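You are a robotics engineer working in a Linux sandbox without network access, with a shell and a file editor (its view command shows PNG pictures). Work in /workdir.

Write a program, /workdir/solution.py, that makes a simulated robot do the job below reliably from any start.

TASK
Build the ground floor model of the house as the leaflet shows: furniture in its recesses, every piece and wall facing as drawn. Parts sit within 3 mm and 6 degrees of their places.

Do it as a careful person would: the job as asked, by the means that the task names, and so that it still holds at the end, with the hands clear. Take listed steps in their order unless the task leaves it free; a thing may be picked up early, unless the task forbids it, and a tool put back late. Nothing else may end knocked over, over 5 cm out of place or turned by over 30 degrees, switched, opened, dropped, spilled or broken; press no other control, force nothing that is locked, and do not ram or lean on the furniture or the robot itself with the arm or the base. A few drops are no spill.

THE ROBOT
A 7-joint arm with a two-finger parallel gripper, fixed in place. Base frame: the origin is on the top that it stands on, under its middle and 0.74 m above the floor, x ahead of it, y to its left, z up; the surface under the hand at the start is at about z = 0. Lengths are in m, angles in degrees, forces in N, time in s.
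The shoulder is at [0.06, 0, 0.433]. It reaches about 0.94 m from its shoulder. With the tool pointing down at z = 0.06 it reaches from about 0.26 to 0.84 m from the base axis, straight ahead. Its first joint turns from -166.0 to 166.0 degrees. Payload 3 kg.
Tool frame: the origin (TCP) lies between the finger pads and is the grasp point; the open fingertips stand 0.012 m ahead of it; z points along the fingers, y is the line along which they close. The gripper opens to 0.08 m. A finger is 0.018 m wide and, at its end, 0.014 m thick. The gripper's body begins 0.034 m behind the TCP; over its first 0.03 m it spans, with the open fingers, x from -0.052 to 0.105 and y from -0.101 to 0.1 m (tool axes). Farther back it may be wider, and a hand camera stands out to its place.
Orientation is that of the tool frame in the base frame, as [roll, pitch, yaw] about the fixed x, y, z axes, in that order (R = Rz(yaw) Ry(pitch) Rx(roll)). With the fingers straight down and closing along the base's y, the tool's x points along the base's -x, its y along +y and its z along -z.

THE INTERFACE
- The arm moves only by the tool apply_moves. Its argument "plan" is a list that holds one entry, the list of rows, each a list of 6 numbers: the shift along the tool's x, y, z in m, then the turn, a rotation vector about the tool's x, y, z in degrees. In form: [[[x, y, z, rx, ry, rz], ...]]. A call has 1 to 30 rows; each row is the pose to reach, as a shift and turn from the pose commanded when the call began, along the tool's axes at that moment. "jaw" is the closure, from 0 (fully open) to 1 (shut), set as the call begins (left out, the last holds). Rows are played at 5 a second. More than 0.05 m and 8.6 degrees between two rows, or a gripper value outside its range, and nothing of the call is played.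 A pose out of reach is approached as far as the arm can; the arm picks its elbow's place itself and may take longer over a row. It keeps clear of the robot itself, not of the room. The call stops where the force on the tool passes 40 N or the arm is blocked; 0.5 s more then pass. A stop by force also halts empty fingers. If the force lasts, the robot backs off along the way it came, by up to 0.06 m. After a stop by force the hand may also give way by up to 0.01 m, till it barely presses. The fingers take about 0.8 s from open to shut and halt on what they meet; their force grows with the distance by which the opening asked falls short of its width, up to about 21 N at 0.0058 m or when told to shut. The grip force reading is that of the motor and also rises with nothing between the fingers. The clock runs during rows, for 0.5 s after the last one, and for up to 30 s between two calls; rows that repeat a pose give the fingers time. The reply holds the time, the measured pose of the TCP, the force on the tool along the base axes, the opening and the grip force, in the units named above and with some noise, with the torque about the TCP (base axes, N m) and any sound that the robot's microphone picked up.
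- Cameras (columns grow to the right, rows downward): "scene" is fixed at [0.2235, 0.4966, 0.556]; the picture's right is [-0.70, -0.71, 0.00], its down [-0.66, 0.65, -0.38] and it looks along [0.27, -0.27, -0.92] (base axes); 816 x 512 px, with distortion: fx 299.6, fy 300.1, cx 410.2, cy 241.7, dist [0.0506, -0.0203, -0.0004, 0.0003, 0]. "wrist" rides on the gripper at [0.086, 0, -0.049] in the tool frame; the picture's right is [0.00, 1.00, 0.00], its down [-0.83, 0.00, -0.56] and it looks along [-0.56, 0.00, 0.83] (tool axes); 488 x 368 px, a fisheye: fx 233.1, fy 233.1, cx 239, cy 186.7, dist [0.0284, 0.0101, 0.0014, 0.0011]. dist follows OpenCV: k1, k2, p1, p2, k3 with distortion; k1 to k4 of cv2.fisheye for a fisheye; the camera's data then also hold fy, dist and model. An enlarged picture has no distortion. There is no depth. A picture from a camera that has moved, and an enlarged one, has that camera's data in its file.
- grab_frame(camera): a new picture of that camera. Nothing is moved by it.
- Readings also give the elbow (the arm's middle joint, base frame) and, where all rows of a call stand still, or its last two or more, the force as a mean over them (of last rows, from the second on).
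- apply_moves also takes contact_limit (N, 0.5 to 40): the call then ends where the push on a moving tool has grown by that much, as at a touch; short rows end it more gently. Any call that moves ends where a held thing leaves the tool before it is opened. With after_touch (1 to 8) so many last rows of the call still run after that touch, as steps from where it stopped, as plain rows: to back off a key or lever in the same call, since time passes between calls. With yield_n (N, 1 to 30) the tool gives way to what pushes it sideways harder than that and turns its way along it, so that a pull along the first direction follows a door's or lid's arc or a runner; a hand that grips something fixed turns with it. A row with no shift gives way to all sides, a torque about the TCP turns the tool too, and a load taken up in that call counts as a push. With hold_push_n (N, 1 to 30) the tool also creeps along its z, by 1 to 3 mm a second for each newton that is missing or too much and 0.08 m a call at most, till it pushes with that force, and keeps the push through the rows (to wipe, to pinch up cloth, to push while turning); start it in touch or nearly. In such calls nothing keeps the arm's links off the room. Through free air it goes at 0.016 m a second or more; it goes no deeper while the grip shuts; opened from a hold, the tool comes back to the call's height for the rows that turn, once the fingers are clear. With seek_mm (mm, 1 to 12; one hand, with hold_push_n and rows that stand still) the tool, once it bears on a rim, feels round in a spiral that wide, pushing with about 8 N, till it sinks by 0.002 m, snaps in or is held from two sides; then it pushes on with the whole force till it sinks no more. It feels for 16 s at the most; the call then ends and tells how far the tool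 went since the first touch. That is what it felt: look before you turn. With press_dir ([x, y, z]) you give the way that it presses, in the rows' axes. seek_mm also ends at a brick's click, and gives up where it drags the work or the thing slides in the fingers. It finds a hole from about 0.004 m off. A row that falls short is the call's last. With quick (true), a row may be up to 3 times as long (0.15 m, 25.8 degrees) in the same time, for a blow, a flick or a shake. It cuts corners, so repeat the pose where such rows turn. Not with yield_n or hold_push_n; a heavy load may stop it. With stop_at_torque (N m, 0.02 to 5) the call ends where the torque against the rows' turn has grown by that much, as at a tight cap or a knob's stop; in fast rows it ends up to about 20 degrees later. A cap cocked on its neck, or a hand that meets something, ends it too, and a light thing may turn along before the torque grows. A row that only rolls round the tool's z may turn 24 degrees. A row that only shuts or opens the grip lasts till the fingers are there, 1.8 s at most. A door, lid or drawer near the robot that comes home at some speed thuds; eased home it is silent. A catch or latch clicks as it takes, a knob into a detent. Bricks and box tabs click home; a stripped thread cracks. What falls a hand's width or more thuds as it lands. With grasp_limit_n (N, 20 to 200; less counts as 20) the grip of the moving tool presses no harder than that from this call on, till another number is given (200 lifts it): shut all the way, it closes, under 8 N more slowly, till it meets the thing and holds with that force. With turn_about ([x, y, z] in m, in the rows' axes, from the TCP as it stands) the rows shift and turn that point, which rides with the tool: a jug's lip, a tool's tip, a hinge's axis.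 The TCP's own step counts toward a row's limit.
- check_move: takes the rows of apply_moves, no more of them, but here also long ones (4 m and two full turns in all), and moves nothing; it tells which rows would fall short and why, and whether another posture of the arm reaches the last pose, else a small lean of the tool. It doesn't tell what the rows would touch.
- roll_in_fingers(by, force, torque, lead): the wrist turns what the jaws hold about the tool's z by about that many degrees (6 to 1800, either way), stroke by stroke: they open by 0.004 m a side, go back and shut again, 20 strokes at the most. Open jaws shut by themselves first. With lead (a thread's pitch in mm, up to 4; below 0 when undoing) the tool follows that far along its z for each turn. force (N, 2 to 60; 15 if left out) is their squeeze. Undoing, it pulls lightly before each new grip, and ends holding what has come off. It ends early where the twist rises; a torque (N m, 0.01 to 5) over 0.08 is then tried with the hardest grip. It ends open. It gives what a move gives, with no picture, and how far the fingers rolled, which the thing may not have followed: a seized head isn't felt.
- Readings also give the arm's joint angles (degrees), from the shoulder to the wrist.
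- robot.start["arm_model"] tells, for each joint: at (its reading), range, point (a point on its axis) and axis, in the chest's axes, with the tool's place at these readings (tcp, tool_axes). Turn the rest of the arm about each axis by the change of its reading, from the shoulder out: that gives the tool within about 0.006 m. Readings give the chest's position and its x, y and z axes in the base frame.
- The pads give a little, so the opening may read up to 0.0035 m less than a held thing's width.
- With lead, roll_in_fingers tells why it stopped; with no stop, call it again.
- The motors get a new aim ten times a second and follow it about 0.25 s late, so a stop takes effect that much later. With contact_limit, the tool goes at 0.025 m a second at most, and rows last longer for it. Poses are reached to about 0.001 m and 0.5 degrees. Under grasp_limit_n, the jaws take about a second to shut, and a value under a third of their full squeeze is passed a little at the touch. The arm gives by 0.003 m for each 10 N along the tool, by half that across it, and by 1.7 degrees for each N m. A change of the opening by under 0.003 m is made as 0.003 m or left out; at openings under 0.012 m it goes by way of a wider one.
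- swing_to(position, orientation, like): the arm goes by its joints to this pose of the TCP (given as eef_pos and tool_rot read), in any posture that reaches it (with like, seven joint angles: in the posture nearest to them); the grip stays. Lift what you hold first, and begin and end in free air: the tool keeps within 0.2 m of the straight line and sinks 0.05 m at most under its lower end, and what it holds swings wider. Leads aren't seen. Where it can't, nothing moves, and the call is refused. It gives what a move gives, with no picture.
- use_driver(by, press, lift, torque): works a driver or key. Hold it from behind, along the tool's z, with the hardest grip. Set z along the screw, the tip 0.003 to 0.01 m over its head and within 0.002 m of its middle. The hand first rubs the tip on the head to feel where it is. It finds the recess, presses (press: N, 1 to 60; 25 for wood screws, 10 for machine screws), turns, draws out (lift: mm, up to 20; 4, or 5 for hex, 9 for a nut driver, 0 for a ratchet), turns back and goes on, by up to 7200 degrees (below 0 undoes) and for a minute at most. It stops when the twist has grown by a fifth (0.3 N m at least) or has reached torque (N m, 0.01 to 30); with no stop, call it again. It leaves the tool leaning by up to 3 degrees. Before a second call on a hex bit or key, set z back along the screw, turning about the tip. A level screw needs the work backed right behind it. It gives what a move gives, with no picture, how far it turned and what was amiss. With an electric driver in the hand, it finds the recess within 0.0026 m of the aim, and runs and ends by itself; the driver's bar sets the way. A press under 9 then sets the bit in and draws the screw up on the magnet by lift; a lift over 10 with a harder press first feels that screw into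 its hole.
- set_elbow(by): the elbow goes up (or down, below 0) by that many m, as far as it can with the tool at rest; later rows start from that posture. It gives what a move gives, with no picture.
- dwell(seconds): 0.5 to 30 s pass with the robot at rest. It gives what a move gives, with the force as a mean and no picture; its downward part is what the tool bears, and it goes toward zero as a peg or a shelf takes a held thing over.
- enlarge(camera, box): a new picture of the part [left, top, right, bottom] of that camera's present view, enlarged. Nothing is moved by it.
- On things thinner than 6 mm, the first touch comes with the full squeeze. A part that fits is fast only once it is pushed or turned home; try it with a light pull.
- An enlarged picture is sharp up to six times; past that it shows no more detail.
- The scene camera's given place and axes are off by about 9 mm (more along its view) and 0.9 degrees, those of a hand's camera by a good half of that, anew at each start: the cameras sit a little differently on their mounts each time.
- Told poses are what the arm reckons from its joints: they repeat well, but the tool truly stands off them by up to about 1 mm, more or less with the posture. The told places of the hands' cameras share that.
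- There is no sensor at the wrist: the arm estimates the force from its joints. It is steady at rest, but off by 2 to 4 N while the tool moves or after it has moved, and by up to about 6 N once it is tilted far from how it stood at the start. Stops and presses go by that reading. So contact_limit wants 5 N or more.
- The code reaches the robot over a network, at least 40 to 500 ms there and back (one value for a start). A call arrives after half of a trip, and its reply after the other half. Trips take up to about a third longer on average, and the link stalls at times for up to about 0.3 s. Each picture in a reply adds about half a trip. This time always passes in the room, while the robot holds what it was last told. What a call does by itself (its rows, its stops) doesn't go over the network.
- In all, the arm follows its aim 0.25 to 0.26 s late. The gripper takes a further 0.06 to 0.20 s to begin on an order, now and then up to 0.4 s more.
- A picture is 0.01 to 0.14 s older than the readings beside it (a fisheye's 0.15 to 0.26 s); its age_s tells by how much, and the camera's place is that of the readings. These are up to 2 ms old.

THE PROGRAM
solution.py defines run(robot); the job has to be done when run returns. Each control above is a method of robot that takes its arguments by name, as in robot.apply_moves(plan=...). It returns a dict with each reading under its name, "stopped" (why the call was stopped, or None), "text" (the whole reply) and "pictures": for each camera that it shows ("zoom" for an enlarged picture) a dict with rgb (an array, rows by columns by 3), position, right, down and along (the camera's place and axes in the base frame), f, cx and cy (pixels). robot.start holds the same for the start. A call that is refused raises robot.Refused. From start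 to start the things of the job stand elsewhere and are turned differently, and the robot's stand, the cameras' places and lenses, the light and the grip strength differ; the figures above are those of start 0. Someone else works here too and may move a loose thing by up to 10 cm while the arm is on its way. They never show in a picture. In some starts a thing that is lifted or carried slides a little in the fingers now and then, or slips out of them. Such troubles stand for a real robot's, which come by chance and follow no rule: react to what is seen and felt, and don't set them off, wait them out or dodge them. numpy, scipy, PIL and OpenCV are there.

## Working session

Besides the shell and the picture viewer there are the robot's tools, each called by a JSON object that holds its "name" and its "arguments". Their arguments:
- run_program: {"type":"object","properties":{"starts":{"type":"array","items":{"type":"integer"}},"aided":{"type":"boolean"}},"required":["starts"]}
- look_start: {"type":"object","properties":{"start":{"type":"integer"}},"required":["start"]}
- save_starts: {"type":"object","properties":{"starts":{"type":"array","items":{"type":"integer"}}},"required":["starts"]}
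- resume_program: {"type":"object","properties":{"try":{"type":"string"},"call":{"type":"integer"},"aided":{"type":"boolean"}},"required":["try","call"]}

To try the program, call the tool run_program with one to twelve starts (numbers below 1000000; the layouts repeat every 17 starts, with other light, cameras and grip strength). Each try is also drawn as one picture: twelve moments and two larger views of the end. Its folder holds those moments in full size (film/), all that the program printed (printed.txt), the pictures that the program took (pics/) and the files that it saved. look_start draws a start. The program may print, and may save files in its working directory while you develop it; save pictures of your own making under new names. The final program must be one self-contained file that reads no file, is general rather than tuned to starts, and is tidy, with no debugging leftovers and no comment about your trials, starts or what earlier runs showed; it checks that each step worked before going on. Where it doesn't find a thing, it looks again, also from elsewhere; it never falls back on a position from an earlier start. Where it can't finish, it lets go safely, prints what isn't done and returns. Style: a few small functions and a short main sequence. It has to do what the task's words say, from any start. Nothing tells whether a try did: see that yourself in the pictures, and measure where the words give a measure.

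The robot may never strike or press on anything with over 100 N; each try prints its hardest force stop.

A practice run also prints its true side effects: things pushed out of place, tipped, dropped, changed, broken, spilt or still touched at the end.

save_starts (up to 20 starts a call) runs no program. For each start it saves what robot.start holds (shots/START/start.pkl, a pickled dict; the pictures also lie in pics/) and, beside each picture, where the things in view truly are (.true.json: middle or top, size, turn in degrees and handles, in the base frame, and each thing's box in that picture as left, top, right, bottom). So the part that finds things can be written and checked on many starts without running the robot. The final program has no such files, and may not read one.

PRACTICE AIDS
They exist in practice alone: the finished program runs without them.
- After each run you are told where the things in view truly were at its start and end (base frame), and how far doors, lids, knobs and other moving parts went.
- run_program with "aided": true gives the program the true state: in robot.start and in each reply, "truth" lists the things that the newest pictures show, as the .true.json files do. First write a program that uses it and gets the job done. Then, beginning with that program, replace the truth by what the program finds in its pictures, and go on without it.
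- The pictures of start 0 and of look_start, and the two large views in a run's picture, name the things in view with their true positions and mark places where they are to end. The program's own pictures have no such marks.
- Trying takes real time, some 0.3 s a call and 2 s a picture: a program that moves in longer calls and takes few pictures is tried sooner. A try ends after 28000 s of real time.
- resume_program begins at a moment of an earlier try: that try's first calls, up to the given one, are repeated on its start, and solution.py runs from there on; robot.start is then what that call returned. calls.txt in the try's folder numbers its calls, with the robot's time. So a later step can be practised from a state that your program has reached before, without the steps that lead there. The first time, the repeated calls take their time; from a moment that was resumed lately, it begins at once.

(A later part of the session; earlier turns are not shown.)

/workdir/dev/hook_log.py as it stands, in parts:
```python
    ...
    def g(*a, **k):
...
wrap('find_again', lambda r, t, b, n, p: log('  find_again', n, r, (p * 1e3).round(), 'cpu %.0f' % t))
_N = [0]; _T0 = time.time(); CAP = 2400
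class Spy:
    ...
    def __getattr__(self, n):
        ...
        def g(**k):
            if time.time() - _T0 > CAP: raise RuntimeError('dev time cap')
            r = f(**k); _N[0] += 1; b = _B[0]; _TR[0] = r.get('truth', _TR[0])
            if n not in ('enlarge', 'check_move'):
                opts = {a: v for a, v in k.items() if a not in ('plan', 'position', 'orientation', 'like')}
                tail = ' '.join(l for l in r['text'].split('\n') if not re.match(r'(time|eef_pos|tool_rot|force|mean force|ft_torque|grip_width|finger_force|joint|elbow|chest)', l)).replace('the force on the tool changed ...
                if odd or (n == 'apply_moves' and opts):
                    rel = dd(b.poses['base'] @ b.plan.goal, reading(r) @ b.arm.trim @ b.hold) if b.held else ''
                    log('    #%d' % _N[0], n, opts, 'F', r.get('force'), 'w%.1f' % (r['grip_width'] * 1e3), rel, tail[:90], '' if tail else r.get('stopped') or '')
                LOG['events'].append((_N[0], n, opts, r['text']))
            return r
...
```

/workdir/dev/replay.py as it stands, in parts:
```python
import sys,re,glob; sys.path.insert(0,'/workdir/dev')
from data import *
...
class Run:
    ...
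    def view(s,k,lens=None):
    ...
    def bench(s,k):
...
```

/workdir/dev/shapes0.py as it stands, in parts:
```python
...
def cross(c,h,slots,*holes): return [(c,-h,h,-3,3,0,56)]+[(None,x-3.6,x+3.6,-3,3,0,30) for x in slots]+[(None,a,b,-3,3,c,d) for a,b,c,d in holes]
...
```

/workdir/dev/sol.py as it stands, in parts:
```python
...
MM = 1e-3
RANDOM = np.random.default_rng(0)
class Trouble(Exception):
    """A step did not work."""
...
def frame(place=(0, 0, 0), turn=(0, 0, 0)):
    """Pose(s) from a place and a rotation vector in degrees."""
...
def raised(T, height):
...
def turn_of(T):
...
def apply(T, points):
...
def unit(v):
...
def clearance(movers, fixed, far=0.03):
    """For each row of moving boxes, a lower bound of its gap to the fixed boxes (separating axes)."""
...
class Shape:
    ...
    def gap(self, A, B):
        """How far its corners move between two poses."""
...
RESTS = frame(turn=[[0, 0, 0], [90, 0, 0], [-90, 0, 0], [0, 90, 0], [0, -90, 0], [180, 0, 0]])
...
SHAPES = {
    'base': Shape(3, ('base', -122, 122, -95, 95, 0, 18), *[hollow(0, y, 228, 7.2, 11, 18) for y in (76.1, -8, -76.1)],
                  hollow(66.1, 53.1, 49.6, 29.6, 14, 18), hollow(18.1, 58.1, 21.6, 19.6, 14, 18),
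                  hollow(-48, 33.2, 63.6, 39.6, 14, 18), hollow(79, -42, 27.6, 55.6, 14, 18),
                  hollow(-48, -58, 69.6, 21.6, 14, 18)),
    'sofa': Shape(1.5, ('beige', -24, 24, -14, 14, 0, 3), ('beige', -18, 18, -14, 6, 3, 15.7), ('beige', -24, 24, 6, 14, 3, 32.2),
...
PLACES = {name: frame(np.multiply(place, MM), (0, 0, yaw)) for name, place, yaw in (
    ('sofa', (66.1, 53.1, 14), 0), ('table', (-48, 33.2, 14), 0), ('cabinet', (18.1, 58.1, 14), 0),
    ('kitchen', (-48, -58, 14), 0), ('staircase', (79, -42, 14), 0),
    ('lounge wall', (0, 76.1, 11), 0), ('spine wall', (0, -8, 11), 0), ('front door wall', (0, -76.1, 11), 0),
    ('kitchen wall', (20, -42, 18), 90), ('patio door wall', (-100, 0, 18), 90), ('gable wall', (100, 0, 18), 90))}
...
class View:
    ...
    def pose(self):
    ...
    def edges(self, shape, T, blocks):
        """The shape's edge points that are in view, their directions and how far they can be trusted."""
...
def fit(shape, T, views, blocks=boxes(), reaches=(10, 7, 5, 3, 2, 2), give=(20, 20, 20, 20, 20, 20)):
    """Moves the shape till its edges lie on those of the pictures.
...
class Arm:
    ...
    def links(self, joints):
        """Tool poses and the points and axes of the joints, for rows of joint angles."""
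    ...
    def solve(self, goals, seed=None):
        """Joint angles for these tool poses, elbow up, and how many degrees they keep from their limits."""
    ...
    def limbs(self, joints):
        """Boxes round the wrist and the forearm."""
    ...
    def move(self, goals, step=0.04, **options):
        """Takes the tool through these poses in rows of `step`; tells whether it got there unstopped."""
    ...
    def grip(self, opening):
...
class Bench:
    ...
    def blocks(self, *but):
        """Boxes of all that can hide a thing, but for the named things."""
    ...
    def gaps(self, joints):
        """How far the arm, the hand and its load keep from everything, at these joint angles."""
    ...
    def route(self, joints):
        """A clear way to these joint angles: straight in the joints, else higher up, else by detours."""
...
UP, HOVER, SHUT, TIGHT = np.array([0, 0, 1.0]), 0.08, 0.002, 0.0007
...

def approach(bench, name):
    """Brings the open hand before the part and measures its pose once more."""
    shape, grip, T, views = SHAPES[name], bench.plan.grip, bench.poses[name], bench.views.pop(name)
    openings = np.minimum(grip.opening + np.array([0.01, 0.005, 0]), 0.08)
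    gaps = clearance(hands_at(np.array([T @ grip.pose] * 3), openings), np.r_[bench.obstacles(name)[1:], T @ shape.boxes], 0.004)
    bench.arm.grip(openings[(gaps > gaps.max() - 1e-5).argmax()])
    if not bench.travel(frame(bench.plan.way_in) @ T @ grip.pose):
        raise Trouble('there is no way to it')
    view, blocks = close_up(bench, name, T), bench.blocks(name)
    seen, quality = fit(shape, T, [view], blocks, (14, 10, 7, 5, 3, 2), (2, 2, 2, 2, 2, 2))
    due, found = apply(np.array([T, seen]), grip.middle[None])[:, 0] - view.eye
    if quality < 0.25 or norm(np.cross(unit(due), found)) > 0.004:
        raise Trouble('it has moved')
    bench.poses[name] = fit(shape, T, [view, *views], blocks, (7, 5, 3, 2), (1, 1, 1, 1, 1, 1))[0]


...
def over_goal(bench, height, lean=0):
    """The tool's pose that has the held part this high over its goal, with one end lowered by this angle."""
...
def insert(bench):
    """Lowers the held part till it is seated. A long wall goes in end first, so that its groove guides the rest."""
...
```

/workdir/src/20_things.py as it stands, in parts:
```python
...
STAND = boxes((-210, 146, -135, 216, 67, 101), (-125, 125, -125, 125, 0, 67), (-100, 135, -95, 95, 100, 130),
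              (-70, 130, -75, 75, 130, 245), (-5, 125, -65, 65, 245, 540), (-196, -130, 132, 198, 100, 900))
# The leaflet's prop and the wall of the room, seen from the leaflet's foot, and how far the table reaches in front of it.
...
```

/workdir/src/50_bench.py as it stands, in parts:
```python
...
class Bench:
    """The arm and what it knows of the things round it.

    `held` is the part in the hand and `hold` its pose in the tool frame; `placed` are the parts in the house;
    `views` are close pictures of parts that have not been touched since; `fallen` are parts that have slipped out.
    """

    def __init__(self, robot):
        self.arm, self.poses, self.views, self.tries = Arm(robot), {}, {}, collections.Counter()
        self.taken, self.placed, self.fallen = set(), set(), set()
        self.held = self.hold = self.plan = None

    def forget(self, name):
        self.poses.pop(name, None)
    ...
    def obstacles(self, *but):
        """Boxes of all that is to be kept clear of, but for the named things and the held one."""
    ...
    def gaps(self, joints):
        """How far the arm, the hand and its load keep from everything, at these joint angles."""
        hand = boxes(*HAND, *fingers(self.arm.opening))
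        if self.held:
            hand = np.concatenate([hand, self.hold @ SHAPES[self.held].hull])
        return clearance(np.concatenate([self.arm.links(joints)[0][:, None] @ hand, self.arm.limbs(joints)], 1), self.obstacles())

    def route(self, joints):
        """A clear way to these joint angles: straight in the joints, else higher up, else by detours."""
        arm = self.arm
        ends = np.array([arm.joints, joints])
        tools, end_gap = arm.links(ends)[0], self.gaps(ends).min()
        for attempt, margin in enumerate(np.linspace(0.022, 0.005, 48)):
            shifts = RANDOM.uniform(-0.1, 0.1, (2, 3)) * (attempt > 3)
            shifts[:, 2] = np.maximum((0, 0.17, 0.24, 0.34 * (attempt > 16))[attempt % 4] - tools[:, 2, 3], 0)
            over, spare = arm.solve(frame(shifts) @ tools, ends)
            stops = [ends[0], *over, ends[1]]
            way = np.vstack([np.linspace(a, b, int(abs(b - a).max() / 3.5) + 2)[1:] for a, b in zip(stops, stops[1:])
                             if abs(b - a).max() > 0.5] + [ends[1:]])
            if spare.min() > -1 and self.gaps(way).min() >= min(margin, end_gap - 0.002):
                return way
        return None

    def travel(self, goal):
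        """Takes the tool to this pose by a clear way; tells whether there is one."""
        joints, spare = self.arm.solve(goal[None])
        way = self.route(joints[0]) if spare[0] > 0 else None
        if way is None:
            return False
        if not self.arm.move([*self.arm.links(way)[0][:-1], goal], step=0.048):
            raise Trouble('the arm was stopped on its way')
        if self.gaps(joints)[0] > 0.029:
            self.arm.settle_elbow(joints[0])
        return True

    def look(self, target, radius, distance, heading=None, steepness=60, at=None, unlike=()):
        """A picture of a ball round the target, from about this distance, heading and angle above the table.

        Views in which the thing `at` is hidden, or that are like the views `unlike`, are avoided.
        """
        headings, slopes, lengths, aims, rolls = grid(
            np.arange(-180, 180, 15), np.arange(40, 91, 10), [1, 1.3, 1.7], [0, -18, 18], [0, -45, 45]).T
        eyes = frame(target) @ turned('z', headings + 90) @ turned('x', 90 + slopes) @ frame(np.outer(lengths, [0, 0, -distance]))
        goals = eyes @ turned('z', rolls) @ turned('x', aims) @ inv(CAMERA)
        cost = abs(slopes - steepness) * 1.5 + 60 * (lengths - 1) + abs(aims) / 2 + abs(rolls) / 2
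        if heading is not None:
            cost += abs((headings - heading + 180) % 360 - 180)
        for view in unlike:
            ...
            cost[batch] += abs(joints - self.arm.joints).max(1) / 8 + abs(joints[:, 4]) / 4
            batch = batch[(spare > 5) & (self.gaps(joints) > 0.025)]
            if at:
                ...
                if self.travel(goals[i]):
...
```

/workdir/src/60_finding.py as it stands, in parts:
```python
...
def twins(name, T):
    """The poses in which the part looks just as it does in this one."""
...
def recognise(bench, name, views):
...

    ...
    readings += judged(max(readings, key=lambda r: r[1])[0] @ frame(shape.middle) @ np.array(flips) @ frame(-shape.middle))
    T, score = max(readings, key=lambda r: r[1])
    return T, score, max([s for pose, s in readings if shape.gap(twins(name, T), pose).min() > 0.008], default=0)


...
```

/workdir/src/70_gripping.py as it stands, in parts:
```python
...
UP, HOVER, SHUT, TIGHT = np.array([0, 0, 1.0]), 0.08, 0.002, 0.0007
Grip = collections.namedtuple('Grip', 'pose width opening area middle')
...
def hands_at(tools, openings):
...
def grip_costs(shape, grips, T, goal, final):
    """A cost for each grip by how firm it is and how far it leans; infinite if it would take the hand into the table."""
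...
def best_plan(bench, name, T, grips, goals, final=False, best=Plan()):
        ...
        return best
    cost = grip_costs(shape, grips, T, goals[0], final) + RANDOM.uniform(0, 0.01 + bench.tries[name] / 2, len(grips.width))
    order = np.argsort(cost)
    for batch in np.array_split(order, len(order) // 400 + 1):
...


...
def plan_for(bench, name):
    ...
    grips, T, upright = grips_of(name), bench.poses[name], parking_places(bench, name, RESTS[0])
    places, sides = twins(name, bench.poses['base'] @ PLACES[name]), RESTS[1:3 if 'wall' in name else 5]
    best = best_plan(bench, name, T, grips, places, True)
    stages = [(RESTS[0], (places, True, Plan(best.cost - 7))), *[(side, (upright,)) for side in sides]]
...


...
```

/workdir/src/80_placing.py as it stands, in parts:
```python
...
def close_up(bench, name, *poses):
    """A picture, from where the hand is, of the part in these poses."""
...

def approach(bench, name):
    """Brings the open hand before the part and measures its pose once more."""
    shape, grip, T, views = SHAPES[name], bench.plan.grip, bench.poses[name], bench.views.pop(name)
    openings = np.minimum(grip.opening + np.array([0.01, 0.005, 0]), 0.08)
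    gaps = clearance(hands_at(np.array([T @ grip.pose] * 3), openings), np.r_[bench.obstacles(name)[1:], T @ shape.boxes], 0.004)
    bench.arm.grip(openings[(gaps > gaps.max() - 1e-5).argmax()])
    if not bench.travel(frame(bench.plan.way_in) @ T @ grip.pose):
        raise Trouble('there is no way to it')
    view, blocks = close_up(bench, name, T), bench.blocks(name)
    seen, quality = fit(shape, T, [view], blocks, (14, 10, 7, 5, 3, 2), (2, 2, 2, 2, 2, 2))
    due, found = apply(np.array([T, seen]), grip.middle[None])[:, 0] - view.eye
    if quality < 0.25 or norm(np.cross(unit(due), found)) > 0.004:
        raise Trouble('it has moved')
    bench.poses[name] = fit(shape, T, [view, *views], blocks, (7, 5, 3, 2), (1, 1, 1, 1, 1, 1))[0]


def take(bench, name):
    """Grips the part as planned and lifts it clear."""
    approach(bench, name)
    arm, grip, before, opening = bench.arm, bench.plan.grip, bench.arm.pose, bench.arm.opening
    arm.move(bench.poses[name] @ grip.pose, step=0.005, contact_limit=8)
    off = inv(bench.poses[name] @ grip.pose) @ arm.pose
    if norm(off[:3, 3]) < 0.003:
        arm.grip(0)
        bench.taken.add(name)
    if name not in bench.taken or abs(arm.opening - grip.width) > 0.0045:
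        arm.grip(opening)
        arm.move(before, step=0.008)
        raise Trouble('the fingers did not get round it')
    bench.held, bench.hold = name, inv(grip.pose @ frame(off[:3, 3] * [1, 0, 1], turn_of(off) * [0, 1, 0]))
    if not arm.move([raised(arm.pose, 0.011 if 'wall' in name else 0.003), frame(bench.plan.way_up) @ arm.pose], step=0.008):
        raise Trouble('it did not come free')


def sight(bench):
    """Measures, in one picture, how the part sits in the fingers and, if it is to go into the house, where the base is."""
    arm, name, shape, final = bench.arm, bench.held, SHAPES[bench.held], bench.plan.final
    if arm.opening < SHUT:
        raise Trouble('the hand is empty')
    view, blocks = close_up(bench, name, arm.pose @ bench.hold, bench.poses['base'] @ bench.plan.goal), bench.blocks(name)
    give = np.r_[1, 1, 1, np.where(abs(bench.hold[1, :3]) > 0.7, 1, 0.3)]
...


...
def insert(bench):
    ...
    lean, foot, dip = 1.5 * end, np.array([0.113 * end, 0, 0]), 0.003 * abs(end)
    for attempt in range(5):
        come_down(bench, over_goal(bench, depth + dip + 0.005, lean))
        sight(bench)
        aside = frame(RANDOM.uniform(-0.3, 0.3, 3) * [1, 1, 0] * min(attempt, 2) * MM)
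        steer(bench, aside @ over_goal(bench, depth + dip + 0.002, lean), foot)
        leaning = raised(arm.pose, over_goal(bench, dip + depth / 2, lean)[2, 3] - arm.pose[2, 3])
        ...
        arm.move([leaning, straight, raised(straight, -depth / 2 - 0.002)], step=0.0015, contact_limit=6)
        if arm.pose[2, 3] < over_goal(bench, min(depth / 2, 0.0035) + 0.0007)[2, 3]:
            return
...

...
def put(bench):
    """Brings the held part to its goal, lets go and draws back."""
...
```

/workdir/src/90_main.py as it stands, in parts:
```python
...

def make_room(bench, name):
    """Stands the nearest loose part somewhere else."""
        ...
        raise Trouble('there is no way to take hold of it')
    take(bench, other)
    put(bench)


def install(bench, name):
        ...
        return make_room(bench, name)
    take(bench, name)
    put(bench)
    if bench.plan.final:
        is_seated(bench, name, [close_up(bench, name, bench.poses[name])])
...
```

```bash
cd /workdir && cat > /tmp/a.py <<'E'
import sys; sys.path.insert(0,'/workdir/dev')
from replay import *
import time
R=Run('018_start18')
for e in R.L['events']:
    if 420<=e[0]<=428: print(e[0],e[2],' | '.join(l for l in e[3].split('\n') if re.match('eef|tool|joint a|elbow|out|stop',l))[:420])
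B=R.bench(101); B0=R.bench(100); print(R.V[100]['why'],R.V[101]['why'])
print(B.hold.round(3)); g=B.poses['base']@B0.plan.goal; t=raised(g,HOVER)@inv(B.hold); j,s=B.arm.solve(t[None]); print(j,s,B.gaps(j))
t=raised(g@B0.plan.grip.pose,HOVER); j,s=B.arm.solve(t[None]); print(j,s,B.gaps(j))
# approach visibility
import glob
for d in sorted(glob.glob('runs/018*')):
    R=Run(d[5:]); out=[]
    for k,e in enumerate(R.V):
        if e['why']=='approach':
            B=R.bench(k); v=R.view(k); goal=B.plan.goal
            name=min([n for n in PLACES if n in B.poses],key=lambda n: norm((B.poses[n]@B.plan.grip.pose)[:3,3]+B.plan.way_in-B.arm.pose[:3,3]))
            out.append('%s %.2f'%(name[:5],len(v.edges(SHAPES[name],B.poses[name],B.blocks(name))[0])/len(SHAPES[name].edges)))
    print(d,out)
E
python3 /tmp/a.py
```

```text
420 {} eef_pos: [0.3333, -0.0828, 0.0845] | tool_rot: [-179.8, 0.2, -135.4] | joint angles: [-8.3, 26.2, -14.6, 167.5, -26.7, -14.7, -40.1] | elbow: [0.266, -0.051, 0.6809]
422 {'contact_limit': 8} eef_pos: [0.3013, -0.1118, 0.058] | tool_rot: [180.0, -0.2, -135.5] | joint angles: [-10.8, 34.9, -18.7, 166.8, -27.9, -22.6, -44.7] | elbow: [0.2959, -0.072, 0.647]
423 {'jaw': 1.0} eef_pos: [0.3014, -0.1119, 0.0579] | tool_rot: [180.0, -0.2, -135.5] | joint angles: [-10.7, 34.9, -18.7, 166.8, -27.9, -22.6, -44.7] | elbow: [0.2959, -0.072, 0.647]
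424 {} eef_pos: [0.3218, -0.116, 0.1034] | tool_rot: [180.0, -0.2, -135.5] | joint angles: [-15.9, 20.6, -15.8, 168.6, -32.4, -9.9, -43.3] | elbow: [0.232, -0.0722, 0.701]
425 {} eef_pos: [0.3219, -0.1154, 0.1498] | tool_rot: [180.0, -0.2, -135.5] | joint angles: [-38.1, 5.9, 5.9, 172.8, -28.5, 1.7, -48.3] | elbow: [0.1548, -0.0638, 0.739]
426 {} eef_pos: [0.3783, 0.3339, 0.1278] | tool_rot: [179.7, -0.2, 15.8] | joint angles: [-2.4, 33.7, 40.4, 138.0, -56.5, 25.9, -109.3] | elbow: [0.29, 0.044, 0.6611]
427 {} eef_pos: [0.3783, 0.3343, 0.1278] | tool_rot: [179.8, -0.2, 15.8] | joint angles: [-2.4, 33.7, 40.4, 138.0, -56.5, 25.9, -109.2] | elbow: [0.29, 0.044, 0.6611]
428 {} eef_pos: [0.3781, 0.3341, 0.1276] | tool_rot: [179.7, -0.5, 15.7] | joint angles: [46.0, 23.9, 0.2, 142.7, -2.4, 13.2, -147.2] | elbow: [0.2009, 0.146, 0.689]
approach sight
[[ 1.     0.     0.002 -0.001]
 [ 0.    -1.     0.    -0.   ]
 [ 0.002  0.    -1.     0.05 ]
 [ 0.     0.     0.     1.   ]]
[[  15.883   14.863   -0.066  154.431   -0.379   10.669 -123.134]] [19.569] [0.024]
[[  15.904   14.869   -0.     154.434    0.002   10.718 -123.424]] [19.566] [0.024]
runs/018_start18 ['sofa 0.71', 'sofa 0.45', 'table 0.35', 'cabin 0.35', 'cabin 0.32', 'cabin 0.35', 'cabin 0.32', 'cabin 0.31', 'cabin 0.30', 'kitch 0.34', 'stair 0.49', 'stair 0.32', 'loung 0.66', 'loung 0.67', 'spine 0.52', 'front 0.51', 'kitch 0.51', 'kitch 0.61', 'patio 0.55', 'gable 0.52']
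runs/018_start24 ['sofa 0.45', 'table 0.19', 'table 0.35', 'cabin 0.43', 'cabin 0.43', 'kitch 0.00', 'kitch 0.00', 'kitch 0.00', 'kitch 0.00', 'kitch 0.00', 'kitch 0.00', 'kitch 0.00', 'kitch 0.00', 'kitch 0.00', 'kitch 0.00', 'kitch 0.00', 'kitch 0.00', 'kitch 0.00']
runs/018_start25 ['sofa 0.63', 'table 0.29', 'table 0.33', 'table 0.41', 'cabin 0.42', 'kitch 0.59', 'kitch 0.46', 'stair 0.49', 'loung 0.53', 'spine 0.54', 'front 0.51', 'kitch 0.60', 'patio 0.53', 'gable 0.50']
runs/018_start29 ['sofa 0.63', 'sofa 0.63', 'table 0.37', 'cabin 0.42', 'cabin 0.43', 'kitch 0.37', 'stair 0.49', 'loung 0.37', 'loung 0.38', 'loung 0.31', 'loung 0.70', 'loung 0.38', 'loung 0.38', 'loung 0.38', 'spine 0.35', 'front 0.29', 'kitch 0.27', 'patio 0.30', 'gable 0.23', 'gable 0.23']
runs/018_start47 ['sofa 0.46', 'table 0.05', 'cabin 0.43', 'kitch 0.46', 'stair 0.51', 'stair 0.49', 'loung 0.38', 'spine 0.35', 'front 0.30', 'kitch 0.27', 'patio 0.30', 'gable 0.23']
```

```bash
cd /workdir && cat > /tmp/a.py <<'E'
import sys; sys.path.insert(0,'/workdir/dev')
from replay import *
R=Run('018_start18')
B=R.bench(101); B0=R.bench(100); B.plan=B0.plan; A=B.arm; print(A.least,A.most)
A.joints=np.array([-15.9, 20.6, -15.8, 168.6, -32.4, -9.9, -43.3])
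t=over_goal(B,HOVER); j,s=A.solve(t[None])
print(B.gaps(np.array([A.joints,j[0]])), B.route(j[0]) is None)
ends=np.array([A.joints,j[0]]); tools=A.links(ends)[0]
for h in (0.17,0.24,0.34):
    sh=np.zeros((2,3)); sh[:,2]=np.maximum(h-tools[:,2,3],0); over,sp=A.solve(frame(sh)@tools,ends); print(over.round(),sp)
    stops=[ends[0],*over,ends[1]]; way=np.vstack([np.linspace(a,b,8)[1:] for a,b in zip(stops,stops[1:])]); print((B.gaps(way)*1e3).round())
E
python3 /tmp/a.py
```

```text
[-164.  -99. -164.    6. -164.  -33. -209.] [164.  99. 164. 174. 164. 179. 119.]
[0.026 0.024] False
[[ -24.   -1.   -0.  174.   -2.    6.  -67.]
 [  16.   10.   -0.  155.   -0.   14. -123.]] [-99.     18.742]
[ 21.  19.  16.   9.   3.  -4. -10.   5.  20.  30.  30.  30.  30.  30.  30.  30.  30.  30.  30.  27.  24.]
[[ -22.  -22.   -2.  174.   -2.   26.  -67.]
 [  16.   -3.    0.  156.   -0.   27. -123.]] [-99.     17.905]
[ 16.  13.   3.  -6. -15. -22. -28. -13.   2.  17.  30.  30.  30.  30.  30.  30.  30.  30.  30.  30.  24.]
[[ -22.  -43.   -2.  171.   -2.   52.  -67.]
 [  16.  -18.    0.  152.   -0.   45. -123.]] [ 2.962 21.52 ]
[ 18.   8.  -2. -10. -14. -16. -14.  -1.  13.  26.  30.  30.  30.  30.  30.  30.  30.  30.  30.  30.  24.]
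```

```bash
cd /workdir && python3 - <<'E'
import re
def sub(f,a,b):
    s=open(f).read(); assert s.count(a)==1,(f,a,s.count(a)); open(f,'w').write(s.replace(a,b))
sub('src/20_things.py',"""(-70, 130, -75, 75, 130, 245), (-5, 125,""","""(-70, 130, -75, 75, 130, 245), (100, 156, -45, 45, 100, 170), (-5, 125,""")
# per-mover gaps
sub('src/50_bench.py',"""        \"\"\"How far the arm, the hand and its load keep from everything, at these joint angles.\"\"\"""","""        \"\"\"How far each piece of the arm and the hand, and the load, keep from everything at these joint angles.\"\"\"""")
sub('src/50_bench.py',"""        return clearance(np.concatenate([self.arm.links(joints)[0][:, None] @ hand, self.arm.limbs(joints)], 1), self.obstacles())
""","""        pieces = np.concatenate([self.arm.links(joints)[0][:, None] @ hand, self.arm.limbs(joints)], 1)
        return clearance(pieces.reshape(-1, 1, 4, 4), self.obstacles()).reshape(len(joints), -1)
""")
sub('src/50_bench.py',"""        tools, end_gap = arm.links(ends)[0], self.gaps(ends).min()
        for attempt, margin in enumerate(np.linspace(0.022, 0.005, 48)):
            shifts = RANDOM.uniform(-0.1, 0.1, (2, 3)) * (attempt > 3)
""","""        tools, end_gaps = arm.links(ends)[0], self.gaps(ends).min(0)
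        for attempt, margin in enumerate(np.linspace(0.022, 0.005, 120)):
            shifts = RANDOM.uniform(-0.13, 0.13, (2, 3)) * (attempt > 3)
""")
sub('src/50_bench.py',"self.gaps(way).min() >= min(margin, end_gap - 0.002):","(self.gaps(way) >= np.minimum(margin, end_gaps - 0.002)).all():")
sub('src/50_bench.py',"if self.gaps(joints)[0] > 0.029:","if self.gaps(joints).min() > 0.029:")
sub('src/50_bench.py',"(self.gaps(joints) > 0.025)]","(self.gaps(joints).min(1) > 0.025)]")
sub('src/50_bench.py',"""`fallen` are parts that have slipped out.
""","""`fallen` are parts that have slipped out;
    `failed` are, for each part, the grips with which a step did not work.
""")
sub('src/50_bench.py',"""        self.taken, self.placed, self.fallen = set(), set(), set()
""","""        self.taken, self.placed, self.fallen, self.failed = set(), set(), set(), collections.defaultdict(list)
""")
# twin nearest the previous pose
sub('src/60_finding.py',"""    T, score = max(readings, key=lambda r: r[1])
    return T, score, max([s for pose, s in readings if shape.gap(twins(name, T), pose).min() > 0.008], default=0)
""","""    best, score = max(readings, key=lambda r: r[1])
    alike = twins(name, best)
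    return alike[shape.gap(alike, T).argmin()], score, max([s for pose, s in readings if shape.gap(alike, pose).min() > 0.008], default=0)
""")
sub('src/70_gripping.py',"""    places, sides = twins(name, bench.poses['base'] @ PLACES[name]), RESTS[1:3 if 'wall' in name else 5]
""","""    places, sides = twins(name, bench.poses['base'] @ PLACES[name]), RESTS[1:5]
    if 'wall' in name:
        places, sides = places[:1], sides[:2]
""")
sub('src/70_gripping.py',"""    cost = grip_costs(shape, grips, T, goals[0], final) + RANDOM.uniform(0, 0.01 + bench.tries[name] / 2, len(grips.width))
""","""    cost = np.concatenate([grip_costs(shape, Grip(*(values[i:i + 20000] for values in grips)), T, goals[0], final)
                           for i in range(0, len(grips.width), 20000)])
    cost += RANDOM.uniform(0, 0.01 + bench.tries[name] / 4, len(cost))
    for pose in bench.failed[name]:
        cost += 4 * ((grips.pose[:, :3, :3] * pose[:3, :3]).sum((1, 2)) > 1 + 2 * np.cos(np.radians(12)))
""")
s=open('src/80_placing.py').read()
a=s.index('def approach'); b=s.index('def sight')
s=s[:a]+'''def approach(bench, name):
    """Brings the hand, opened as wide as is safe, before the part and measures its pose once more."""
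    shape, grip, T, views = SHAPES[name], bench.plan.grip, bench.poses[name], bench.views.pop(name)
    openings, way = np.minimum(grip.opening + np.array([0.01, 0.005, 0]), 0.08), np.outer(np.linspace(0, 1, 8), bench.plan.way_in)
    gaps = [clearance(hands_at(frame(way) @ T @ grip.pose, [opening] * len(way)), np.r_[bench.obstacles(name)[1:], T @ shape.boxes], 0.004).min()
            for opening in openings]
    bench.arm.grip(openings[(gaps > np.max(gaps) - 1e-5).argmax()])
    if not bench.travel(frame(bench.plan.way_in) @ T @ grip.pose):
        raise Trouble('there is no way to it')
    view, blocks = close_up(bench, name, T), bench.blocks(name)
    seen, quality = fit(shape, T, [view], blocks, (14, 10, 7, 5, 3, 2), (2, 2, 2, 2, 2, 2))
    due, found = apply(np.array([T, seen]), grip.middle[None])[:, 0] - view.eye
    in_view = len(view.edges(shape, T, blocks)[0]) > 0.15 * len(shape.edges)
    if in_view and (quality < 0.25 or norm(np.cross(unit(due), found)) > 0.004):
        raise Trouble('it has moved')
    bench.poses[name] = fit(shape, T, [view, *views], blocks, (7, 5, 3, 2), (1, 1, 1, 1, 1, 1))[0]


def lift(bench):
    """Lifts the held part clear; if it does not come free, sets it back."""
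    arm, start, way = bench.arm, bench.arm.pose, bench.plan.way_up
    arm.move([raised(start, 0.011 if 'wall' in bench.held else 0.003), frame(way) @ start], step=0.008)
    if arm.opening < SHUT:
        raise Trouble('the hand is empty')
    if arm.pose[2, 3] < start[2, 3] + way[2] / 2:
        arm.move(start, step=0.005, contact_limit=6)
        bench.held = None


def take(bench, name):
    """Grips the part as planned and lifts it."""
    approach(bench, name)
    arm, grip, before, opening = bench.arm, bench.plan.grip, bench.arm.pose, bench.arm.opening
    arm.move(bench.poses[name] @ grip.pose, step=0.005, contact_limit=8)
    off = inv(bench.poses[name] @ grip.pose) @ arm.pose
    if norm(off[:3, 3]) < 0.003:
        arm.grip(0)
        bench.taken.add(name)
        if abs(arm.opening - grip.width) < 0.0045:
            bench.held, bench.hold = name, inv(grip.pose @ frame(off[:3, 3] * [1, 0, 1], turn_of(off) * [0, 1, 0]))
            lift(bench)
    if not bench.held:
        arm.grip(opening)
        arm.move(before, step=0.008)
        raise Trouble('it could not be picked up')


'''+s[b:]
open('src/80_placing.py','w').write(s)
sub('src/80_placing.py',"""    \"\"\"Lowers the held part till it is seated. A long wall goes in end first, so that its groove guides the rest.\"\"\"""","""    \"\"\"Lowers the held part till it is seated; where it stays on the rim, again a little to the side.

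    A long wall goes in end first, so that its groove guides the rest.
    \"\"\"""")
sub('src/80_placing.py',"""    for attempt in range(5):
""","""    for x, y in ((0, 0), (1, 0), (-1, 0), (0, 1), (0, -1), (1, 1), (-1, -1), (1, -1), (-1, 1), (2, 0), (-2, 0)):
""")
sub('src/80_placing.py',"""        aside = frame(RANDOM.uniform(-0.3, 0.3, 3) * [1, 1, 0] * min(attempt, 2) * MM)
""","""        aside = frame((bench.poses['base'] @ bench.plan.goal)[:3, :2] @ [x, y] * 0.9 * MM)
""")
sub('src/80_placing.py',"min(depth / 2, 0.0035) + 0.0007","min(0.7 * depth, 0.0033)")
sub('src/90_main.py',"""    take(bench, other)
    put(bench)
""","""    carry(bench, other)
""")
sub('src/90_main.py',"""    take(bench, name)
    put(bench)
    if bench.plan.final:""","""    carry(bench, name)
    if bench.plan.final:""")
sub('src/90_main.py',"""def make_room(bench, name):""",'''def carry(bench, name):
    """Moves the part as planned. Unless it merely slipped out, a grip that did not work is less likely to be chosen again."""
    try:
        take(bench, name)
        put(bench)
    except Trouble:
        if bench.arm.opening > SHUT or not bench.held:
            bench.failed[name].append(bench.plan.grip.pose)
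        raise


def make_room(bench, name):''')
sub('dev/hook_log.py',".strip(); odd",".strip(); tail = re.sub(r'stops so far: \\d+, the hardest at \\d+ N ?', '', tail); odd")
E
./build log
python3 -c "
import sys; sys.path.insert(0,'dev'); import sol"; cat /tmp/p1.py | head -50
```

```text
import sys; sys.path.insert(0,'/workdir/dev')
from data import *
import sol
class R: pass
def bench_of(s):
    r=R(); r.start=pickle.load(open(f'/workdir/shots/{s}/start.pkl','rb')); B=Bench(r)
    F=pickle.load(open(f'/workdir/dev/F{s}.pkl','rb'))['F']; Rr=pickle.load(open(f'/workdir/dev/R{s}.pkl','rb'))
    if s==13: F['long board']=load(s)['P']['long board']
    B.poses={**F,**Rr}
    for b in RACKS:
        for w,y in RACKS[b].items(): B.poses[w]=F[b]@frame((0,y*MM,.008))
    return B
def tilt(T): return round(np.degrees(np.arccos(np.clip(-T[2,2],-1,1))))
if __name__=='__main__':
  for s in map(int,sys.argv[1:]):
    B=bench_of(s); out=[s]; t=time.time()
    for n in PLACES:
        for k in range(4):
            try: p=plan_for(B,n); g,goal,final=p.grip,p.goal,p.final
            except Trouble as e: out+=['|',n,'NONE']; B.poses[n]=B.poses['base']@PLACES[n]; break
            goal=B.poses['base']@goal
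            out+=['|',n[:3]+('' if final else '*'),'%d/%d w%d a%d'%(tilt(B.poses[n]@g.pose),tilt(goal@g.pose),round(g.width*1e3),g.area*1e6),'%d,%d c%d'%(*(g.pose[[0,2],3]*1e3).round(),p.cost)+' skew'*int(g.opening-g.width>.0071)+' up%d'%np.degrees(np.arccos(p.way_up[2]/.05))*int(p.way_up[2]<.0499)]
            B.poses[n]=goal
            if final: break
    print(*out,round(time.time()-t))
```

```bash
cd /workdir && sed -i 's/CAP = 2400/CAP = 3600/' dev/hook_log.py && ./build log
```

```text
(no output)
```

{"name": "run_program", "arguments": {"starts": [19,21,23,26,28,41]}}

```text
start 19: the program ran to its end; ended at 1763 s after 599 calls; force stops 0; side effects: none; picture: runs/020_start19/film.png
truly, at the start (base frame, m): model base middle [0.378, 0.322, 0.009], turned -6.0 degrees; front door wall middle [0.021, 0.342, 0.04], turned 0.0 degrees; spine wall middle [0.021, 0.392, 0.04], turned 0.0 degrees; lounge wall middle [0.021, 0.442, 0.04], turned 0.0 degrees; kitchen wall middle [0.655, 0.3, 0.036], turned 0.0 degrees; patio door wall middle [0.655, 0.35, 0.036], turned 0.0 degrees; gable wall middle [0.655, 0.4, 0.036], turned 0.0 degrees; model table middle [-0.038, 0.262, 0.023], turned 0.0 degrees; model kitchen middle [0.192, 0.081, 0.017], turned 177.0 degrees; model cabinet middle [0.744, 0.176, 0.037], turned 104.0 degrees; model sofa middle [0.575, 0.164, 0.023], turned -65.0 degrees; model staircase middle [0.668, 0.14, 0.026], turned -81.0 degrees
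truly, at the end (base frame, m): model base middle [0.378, 0.322, 0.009], turned -6.0 degrees; front door wall middle [0.371, 0.247, 0.043], turned -6.0 degrees; spine wall middle [0.378, 0.314, 0.043], turned -6.0 degrees; lounge wall middle [0.386, 0.398, 0.043], turned -6.0 degrees; kitchen wall middle [0.394, 0.278, 0.046], turned 84.0 degrees; patio door wall middle [0.279, 0.332, 0.046], turned 84.0 degrees; gable wall middle [0.478, 0.311, 0.046], turned 84.0 degrees; model table middle [0.334, 0.36, 0.029], turned 174.0 degrees; model kitchen middle [0.325, 0.269, 0.031], turned 174.0 degrees; model cabinet middle [0.402, 0.378, 0.043], turned -5.0 degrees; model sofa middle [0.449, 0.368, 0.031], turned -5.0 degrees; model staircase middle [0.453, 0.273, 0.04], turned -6.0 degrees; leaflet middle [0.394, 0.576, 0.133], turned 3.0 degrees; parts board middle [0.655, 0.295, 0.009], turned 0.0 degrees
cabinet: it met something on the way down
cabinet: the hand is empty
cabinet: it has slipped out of the fingers
cabinet: it has moved
cabinet: the hand is empty
cabinet: it has slipped out of the fingers
The ground floor is built.

start 21: the program ran to its end; ended at 1312 s after 448 calls; force stops 0; side effects: none; picture: runs/020_start21/film.png
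truly, at the start (base frame, m): model base middle [0.478, 0.248, 0.009], turned -75.0 degrees; front door wall middle [0.157, 0.309, 0.04], turned -7.0 degrees; spine wall middle [0.163, 0.358, 0.04], turned -7.0 degrees; lounge wall middle [0.17, 0.408, 0.04], turned -7.0 degrees; kitchen wall middle [0.742, 0.305, 0.036], turned -1.0 degrees; patio door wall middle [0.744, 0.355, 0.036], turned -1.0 degrees; gable wall middle [0.745, 0.405, 0.036], turned -1.0 degrees; model table middle [0.087, 0.237, 0.023], turned -7.0 degrees; model kitchen middle [0.237, 0.193, 0.025], turned 44.0 degrees; model cabinet middle [0.657, 0.141, 0.029], turned -128.0 degrees; model sofa middle [0.771, 0.258, 0.025], turned 122.0 degrees; model staircase middle [0.852, 0.211, 0.034], turned -88.0 degrees; parts board middle [0.156, 0.304, 0.009], turned -7.0 degrees; leaflet middle [0.463, 0.569, 0.133], turned -3.0 degrees
truly, at the end (base frame, m): model base middle [0.478, 0.248, 0.009], turned -75.0 degrees; front door wall middle [0.404, 0.228, 0.043], turned -75.0 degrees; spine wall middle [0.47, 0.246, 0.043], turned -75.0 degrees; lounge wall middle [0.551, 0.268, 0.043], turned -75.0 degrees; kitchen wall middle [0.443, 0.218, 0.046], turned 15.0 degrees; patio door wall middle [0.452, 0.344, 0.046], turned 15.0 degrees; gable wall middle [0.504, 0.152, 0.046], turned 15.0 degrees; model table middle [0.497, 0.303, 0.029], turned -75.0 degrees; model kitchen middle [0.409, 0.28, 0.031], turned 105.0 degrees; model cabinet middle [0.539, 0.246, 0.043], turned -75.0 degrees; model sofa middle [0.546, 0.199, 0.031], turned -75.0 degrees; model staircase middle [0.458, 0.161, 0.04], turned -75.0 degrees; parts board middle [0.156, 0.304, 0.009], turned -7.0 degrees;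 leaflet middle [0.463, 0.569, 0.133], turned -3.0 degrees; parts board middle [0.742, 0.3, 0.009], turned -1.0 degrees
front door wall: the hand is empty
front door wall: it has slipped out of the fingers
The ground floor is built.

start 23: the program ran to its end; ended at 1350 s after 453 calls; force stops 0; side effects: none; picture: runs/020_start23/film.png
truly, at the start (base frame, m): model base middle [0.497, 0.292, 0.009], turned 78.0 degrees; front door wall middle [0.12, 0.305, 0.04], turned 1.0 degrees; spine wall middle [0.119, 0.355, 0.04], turned 1.0 degrees; lounge wall middle [0.119, 0.405, 0.04], turned 1.0 degrees; kitchen wall middle [0.767, 0.297, 0.036], turned 1.0 degrees; patio door wall middle [0.766, 0.347, 0.036], turned 1.0 degrees; gable wall middle [0.766, 0.397, 0.036], turned 1.0 degrees; model table middle [0.278, 0.258, 0.015], turned 91.0 degrees; model kitchen middle [0.302, 0.08, 0.017], turned -33.0 degrees; model cabinet middle [0.722, 0.094, 0.029], turned -39.0 degrees; model sofa middle [0.767, 0.252, 0.025], turned -93.0 degrees; model staircase middle [0.884, 0.197, 0.034], turned 104.0 degrees; parts board middle [0.767, 0.292, 0.009], turned 1.0 degrees; leaflet middle [0.462, 0.576, 0.133], turned 2.0 degrees
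truly, at the end (base frame, m): model base middle [0.497, 0.292, 0.009], turned 78.0 degrees; front door wall middle [0.572, 0.277, 0.043], turned 78.0 degrees; spine wall middle [0.505, 0.29, 0.043], turned 78.0 degrees; lounge wall middle [0.423, 0.307, 0.043], turned 78.0 degrees; kitchen wall middle [0.543, 0.303, 0.046], turned 168.0 degrees; patio door wall middle [0.476, 0.195, 0.046], turned 168.0 degrees; gable wall middle [0.519, 0.39, 0.046], turned 168.0 degrees; model table middle [0.455, 0.251, 0.029], turned 78.0 degrees; model kitchen middle [0.544, 0.233, 0.031], turned -102.0 degrees; model cabinet middle [0.445, 0.321, 0.043], turned 78.0 degrees; model sofa middle [0.459, 0.367, 0.031], turned 78.0 degrees; model staircase middle [0.555, 0.361, 0.04], turned 78.0 degrees; leaflet middle [0.462, 0.576, 0.133], turned 2.0 degrees; parts board middle [0.12, 0.301, 0.009], turned 1.0 degrees; parts board middle [0.767, 0.292, 0.009], turned 1.0 degrees
The ground floor is built.

start 26: the program ran to its end; ended at 1356 s after 413 calls; force stops 0; side effects: none; picture: runs/020_start26/film.png
truly, at the start (base frame, m): model base middle [0.424, 0.24, 0.009], turned 3.0 degrees; front door wall middle [0.124, 0.318, 0.04], turned 3.0 degrees; spine wall middle [0.121, 0.368, 0.04], turned 3.0 degrees; lounge wall middle [0.118, 0.418, 0.04], turned 3.0 degrees; kitchen wall middle [0.705, 0.3, 0.036], turned 0.0 degrees; patio door wall middle [0.705, 0.35, 0.036], turned 0.0 degrees; gable wall middle [0.705, 0.4, 0.036], turned 0.0 degrees; model table middle [0.222, 0.255, 0.023], turned 27.0 degrees; model kitchen middle [0.249, 0.09, 0.017], turned -28.0 degrees; model cabinet middle [0.707, 0.141, 0.029], turned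 -164.0 degrees; model sofa middle [0.588, 0.086, 0.017], turned 133.0 degrees; model staircase middle [0.818, 0.247, 0.034], turned 69.0 degrees; parts board middle [0.124, 0.313, 0.009], turned 3.0 degrees; leaflet middle [0.467, 0.575, 0.133], turned 2.0 degrees
truly, at the end (base frame, m): model base middle [0.424, 0.24, 0.009], turned 3.0 degrees; front door wall middle [0.428, 0.164, 0.043], turned 3.0 degrees; spine wall middle [0.425, 0.232, 0.043], turned 3.0 degrees; lounge wall middle [0.421, 0.316, 0.043], turned 3.0 degrees; kitchen wall middle [0.446, 0.199, 0.046], turned 93.0 degrees; patio door wall middle [0.325, 0.235, 0.046], turned 93.0 degrees; gable wall middle [0.524, 0.245, 0.046], turned 93.0 degrees; model table middle [0.375, 0.271, 0.029], turned 3.0 degrees; model kitchen middle [0.379, 0.18, 0.031], turned -177.0 degrees; model cabinet middle [0.439, 0.299, 0.043], turned 3.0 degrees; model sofa middle [0.488, 0.296, 0.031], turned 4.0 degrees; model staircase middle [0.505, 0.202, 0.04], turned 3.0 degrees; parts board middle [0.705, 0.295, 0.009], turned 0.0 degrees; leaflet middle [0.467, 0.575, 0.133], turned 2.0 degrees
The ground floor is built.

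start 28: the program ran to its end; ended at 3342 s after 1002 calls; force stops 0; side effects: none; picture: runs/020_start28/film.png
truly, at the start (base frame, m): model base middle [0.484, 0.242, 0.009], turned 0.0 degrees; front door wall middle [0.178, 0.316, 0.04], turned 6.0 degrees; spine wall middle [0.173, 0.365, 0.04], turned 6.0 degrees; lounge wall middle [0.168, 0.415, 0.04], turned 6.0 degrees; kitchen wall middle [0.753, 0.306, 0.036], turned -2.0 degrees; patio door wall middle [0.754, 0.356, 0.036], turned -2.0 degrees; gable wall middle [0.755, 0.406, 0.036], turned -2.0 degrees; model table middle [0.126, 0.23, 0.023], turned 6.0 degrees; model kitchen middle [0.271, 0.218, 0.025], turned -74.0 degrees; model cabinet middle [0.782, 0.234, 0.037], turned 76.0 degrees; model sofa middle [0.771, 0.16, 0.021], turned -30.0 degrees; model staircase middle [0.878, 0.157, 0.031], turned -136.0 degrees
truly, at the end (base frame, m): model base middle [0.481, 0.243, 0.009], turned 1.0 degrees; front door wall middle [0.482, 0.166, 0.043], turned 1.0 degrees; spine wall middle [0.482, 0.234, 0.046], turned 1.0 degrees; lounge wall middle [0.479, 0.319, 0.043], turned 1.0 degrees; kitchen wall middle [0.502, 0.2, 0.048], turned 91.0 degrees; patio door wall middle [0.381, 0.241, 0.046], turned 91.0 degrees; gable wall middle [0.508, 0.027, 0.028], turned 149.0 degrees; model table middle [0.433, 0.275, 0.029], turned 1.0 degrees; model kitchen middle [0.435, 0.184, 0.031], turned -179.0 degrees; model cabinet middle [0.498, 0.301, 0.043], turned 3.0 degrees; model sofa middle [0.5, 0.3, 0.089], turned 2.0 degrees; model staircase middle [0.532, 0.201, 0.031], turned 60.0 degrees; leaflet middle [0.48, 0.564, 0.133], turned -1.0 degrees; parts board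 middle [0.752, 0.301, 0.009], turned -2.0 degrees; parts board middle [0.178, 0.311, 0.009], turned 6.0 degrees
staircase: the arm was stopped on its way
staircase: it has slipped out of the fingers
gable wall: it does not go in
gable wall: the arm was stopped on its way
gable wall: it has slipped out of the fingers
gable wall: it met something on the way down
sofa: the hand is empty
sofa: it has slipped out of the fingers
sofa: it could not be picked up
sofa: it could not be picked up
sofa: it could not be picked up
sofa: it could not be picked up
sofa: it could not be picked up
sofa: it could not be picked up
sofa: it could not be picked up
sofa: it could not be picked up
sofa: it met something on the way down
Stopped: the sofa could not be put in
Not in place: sofa, table, cabinet, kitchen, staircase, lounge wall, spine wall, kitchen wall, patio door wall, gable wall

start 41: the program ran to its end; ended at 1501 s after 442 calls; force stops 0; side effects: none; picture: runs/020_start41/film.png
truly, at the start (base frame, m): model base middle [0.37, 0.288, 0.009], turned -89.0 degrees; front door wall middle [0.037, 0.311, 0.04], turned 0.0 degrees; spine wall middle [0.037, 0.361, 0.04], turned 0.0 degrees; lounge wall middle [0.037, 0.411, 0.04], turned 0.0 degrees; kitchen wall middle [0.662, 0.314, 0.036], turned -2.0 degrees; patio door wall middle [0.663, 0.364, 0.036], turned -2.0 degrees; gable wall middle [0.665, 0.414, 0.036], turned -2.0 degrees; model table middle [0.189, 0.089, 0.015], turned 85.0 degrees; model kitchen middle [0.098, 0.231, 0.025], turned 0.0 degrees; model cabinet middle [0.591, 0.105, 0.029], turned 7.0 degrees; model sofa middle [0.663, 0.155, 0.02], turned -139.0 degrees; model staircase middle [0.782, 0.148, 0.013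], turned -131.0 degrees; parts board middle [0.661, 0.309, 0.009], turned -2.0 degrees
truly, at the end (base frame, m): model base middle [0.37, 0.288, 0.009], turned -89.0 degrees; front door wall middle [0.294, 0.287, 0.043], turned -89.0 degrees; spine wall middle [0.362, 0.288, 0.043], turned -89.0 degrees; lounge wall middle [0.446, 0.289, 0.043], turned -89.0 degrees; kitchen wall middle [0.329, 0.267, 0.046], turned 1.0 degrees; patio door wall middle [0.369, 0.388, 0.046], turned 1.0 degrees; gable wall middle [0.372, 0.188, 0.046], turned 1.0 degrees; model table middle [0.403, 0.337, 0.029], turned 91.0 degrees; model kitchen middle [0.312, 0.334, 0.031], turned 91.0 degrees; model cabinet middle [0.428, 0.271, 0.043], turned -89.0 degrees; model sofa middle [0.424, 0.223, 0.031], turned -89.0 degrees; model staircase middle [0.33, 0.208, 0.04], turned -89.0 degrees; parts board middle [0.661, 0.309, 0.009], turned -2.0 degrees; leaflet middle [0.398, 0.561, 0.133], turned -2.0 degrees; parts board middle [0.037, 0.306, 0.009], turned 0.0 degrees
The ground floor is built.
```

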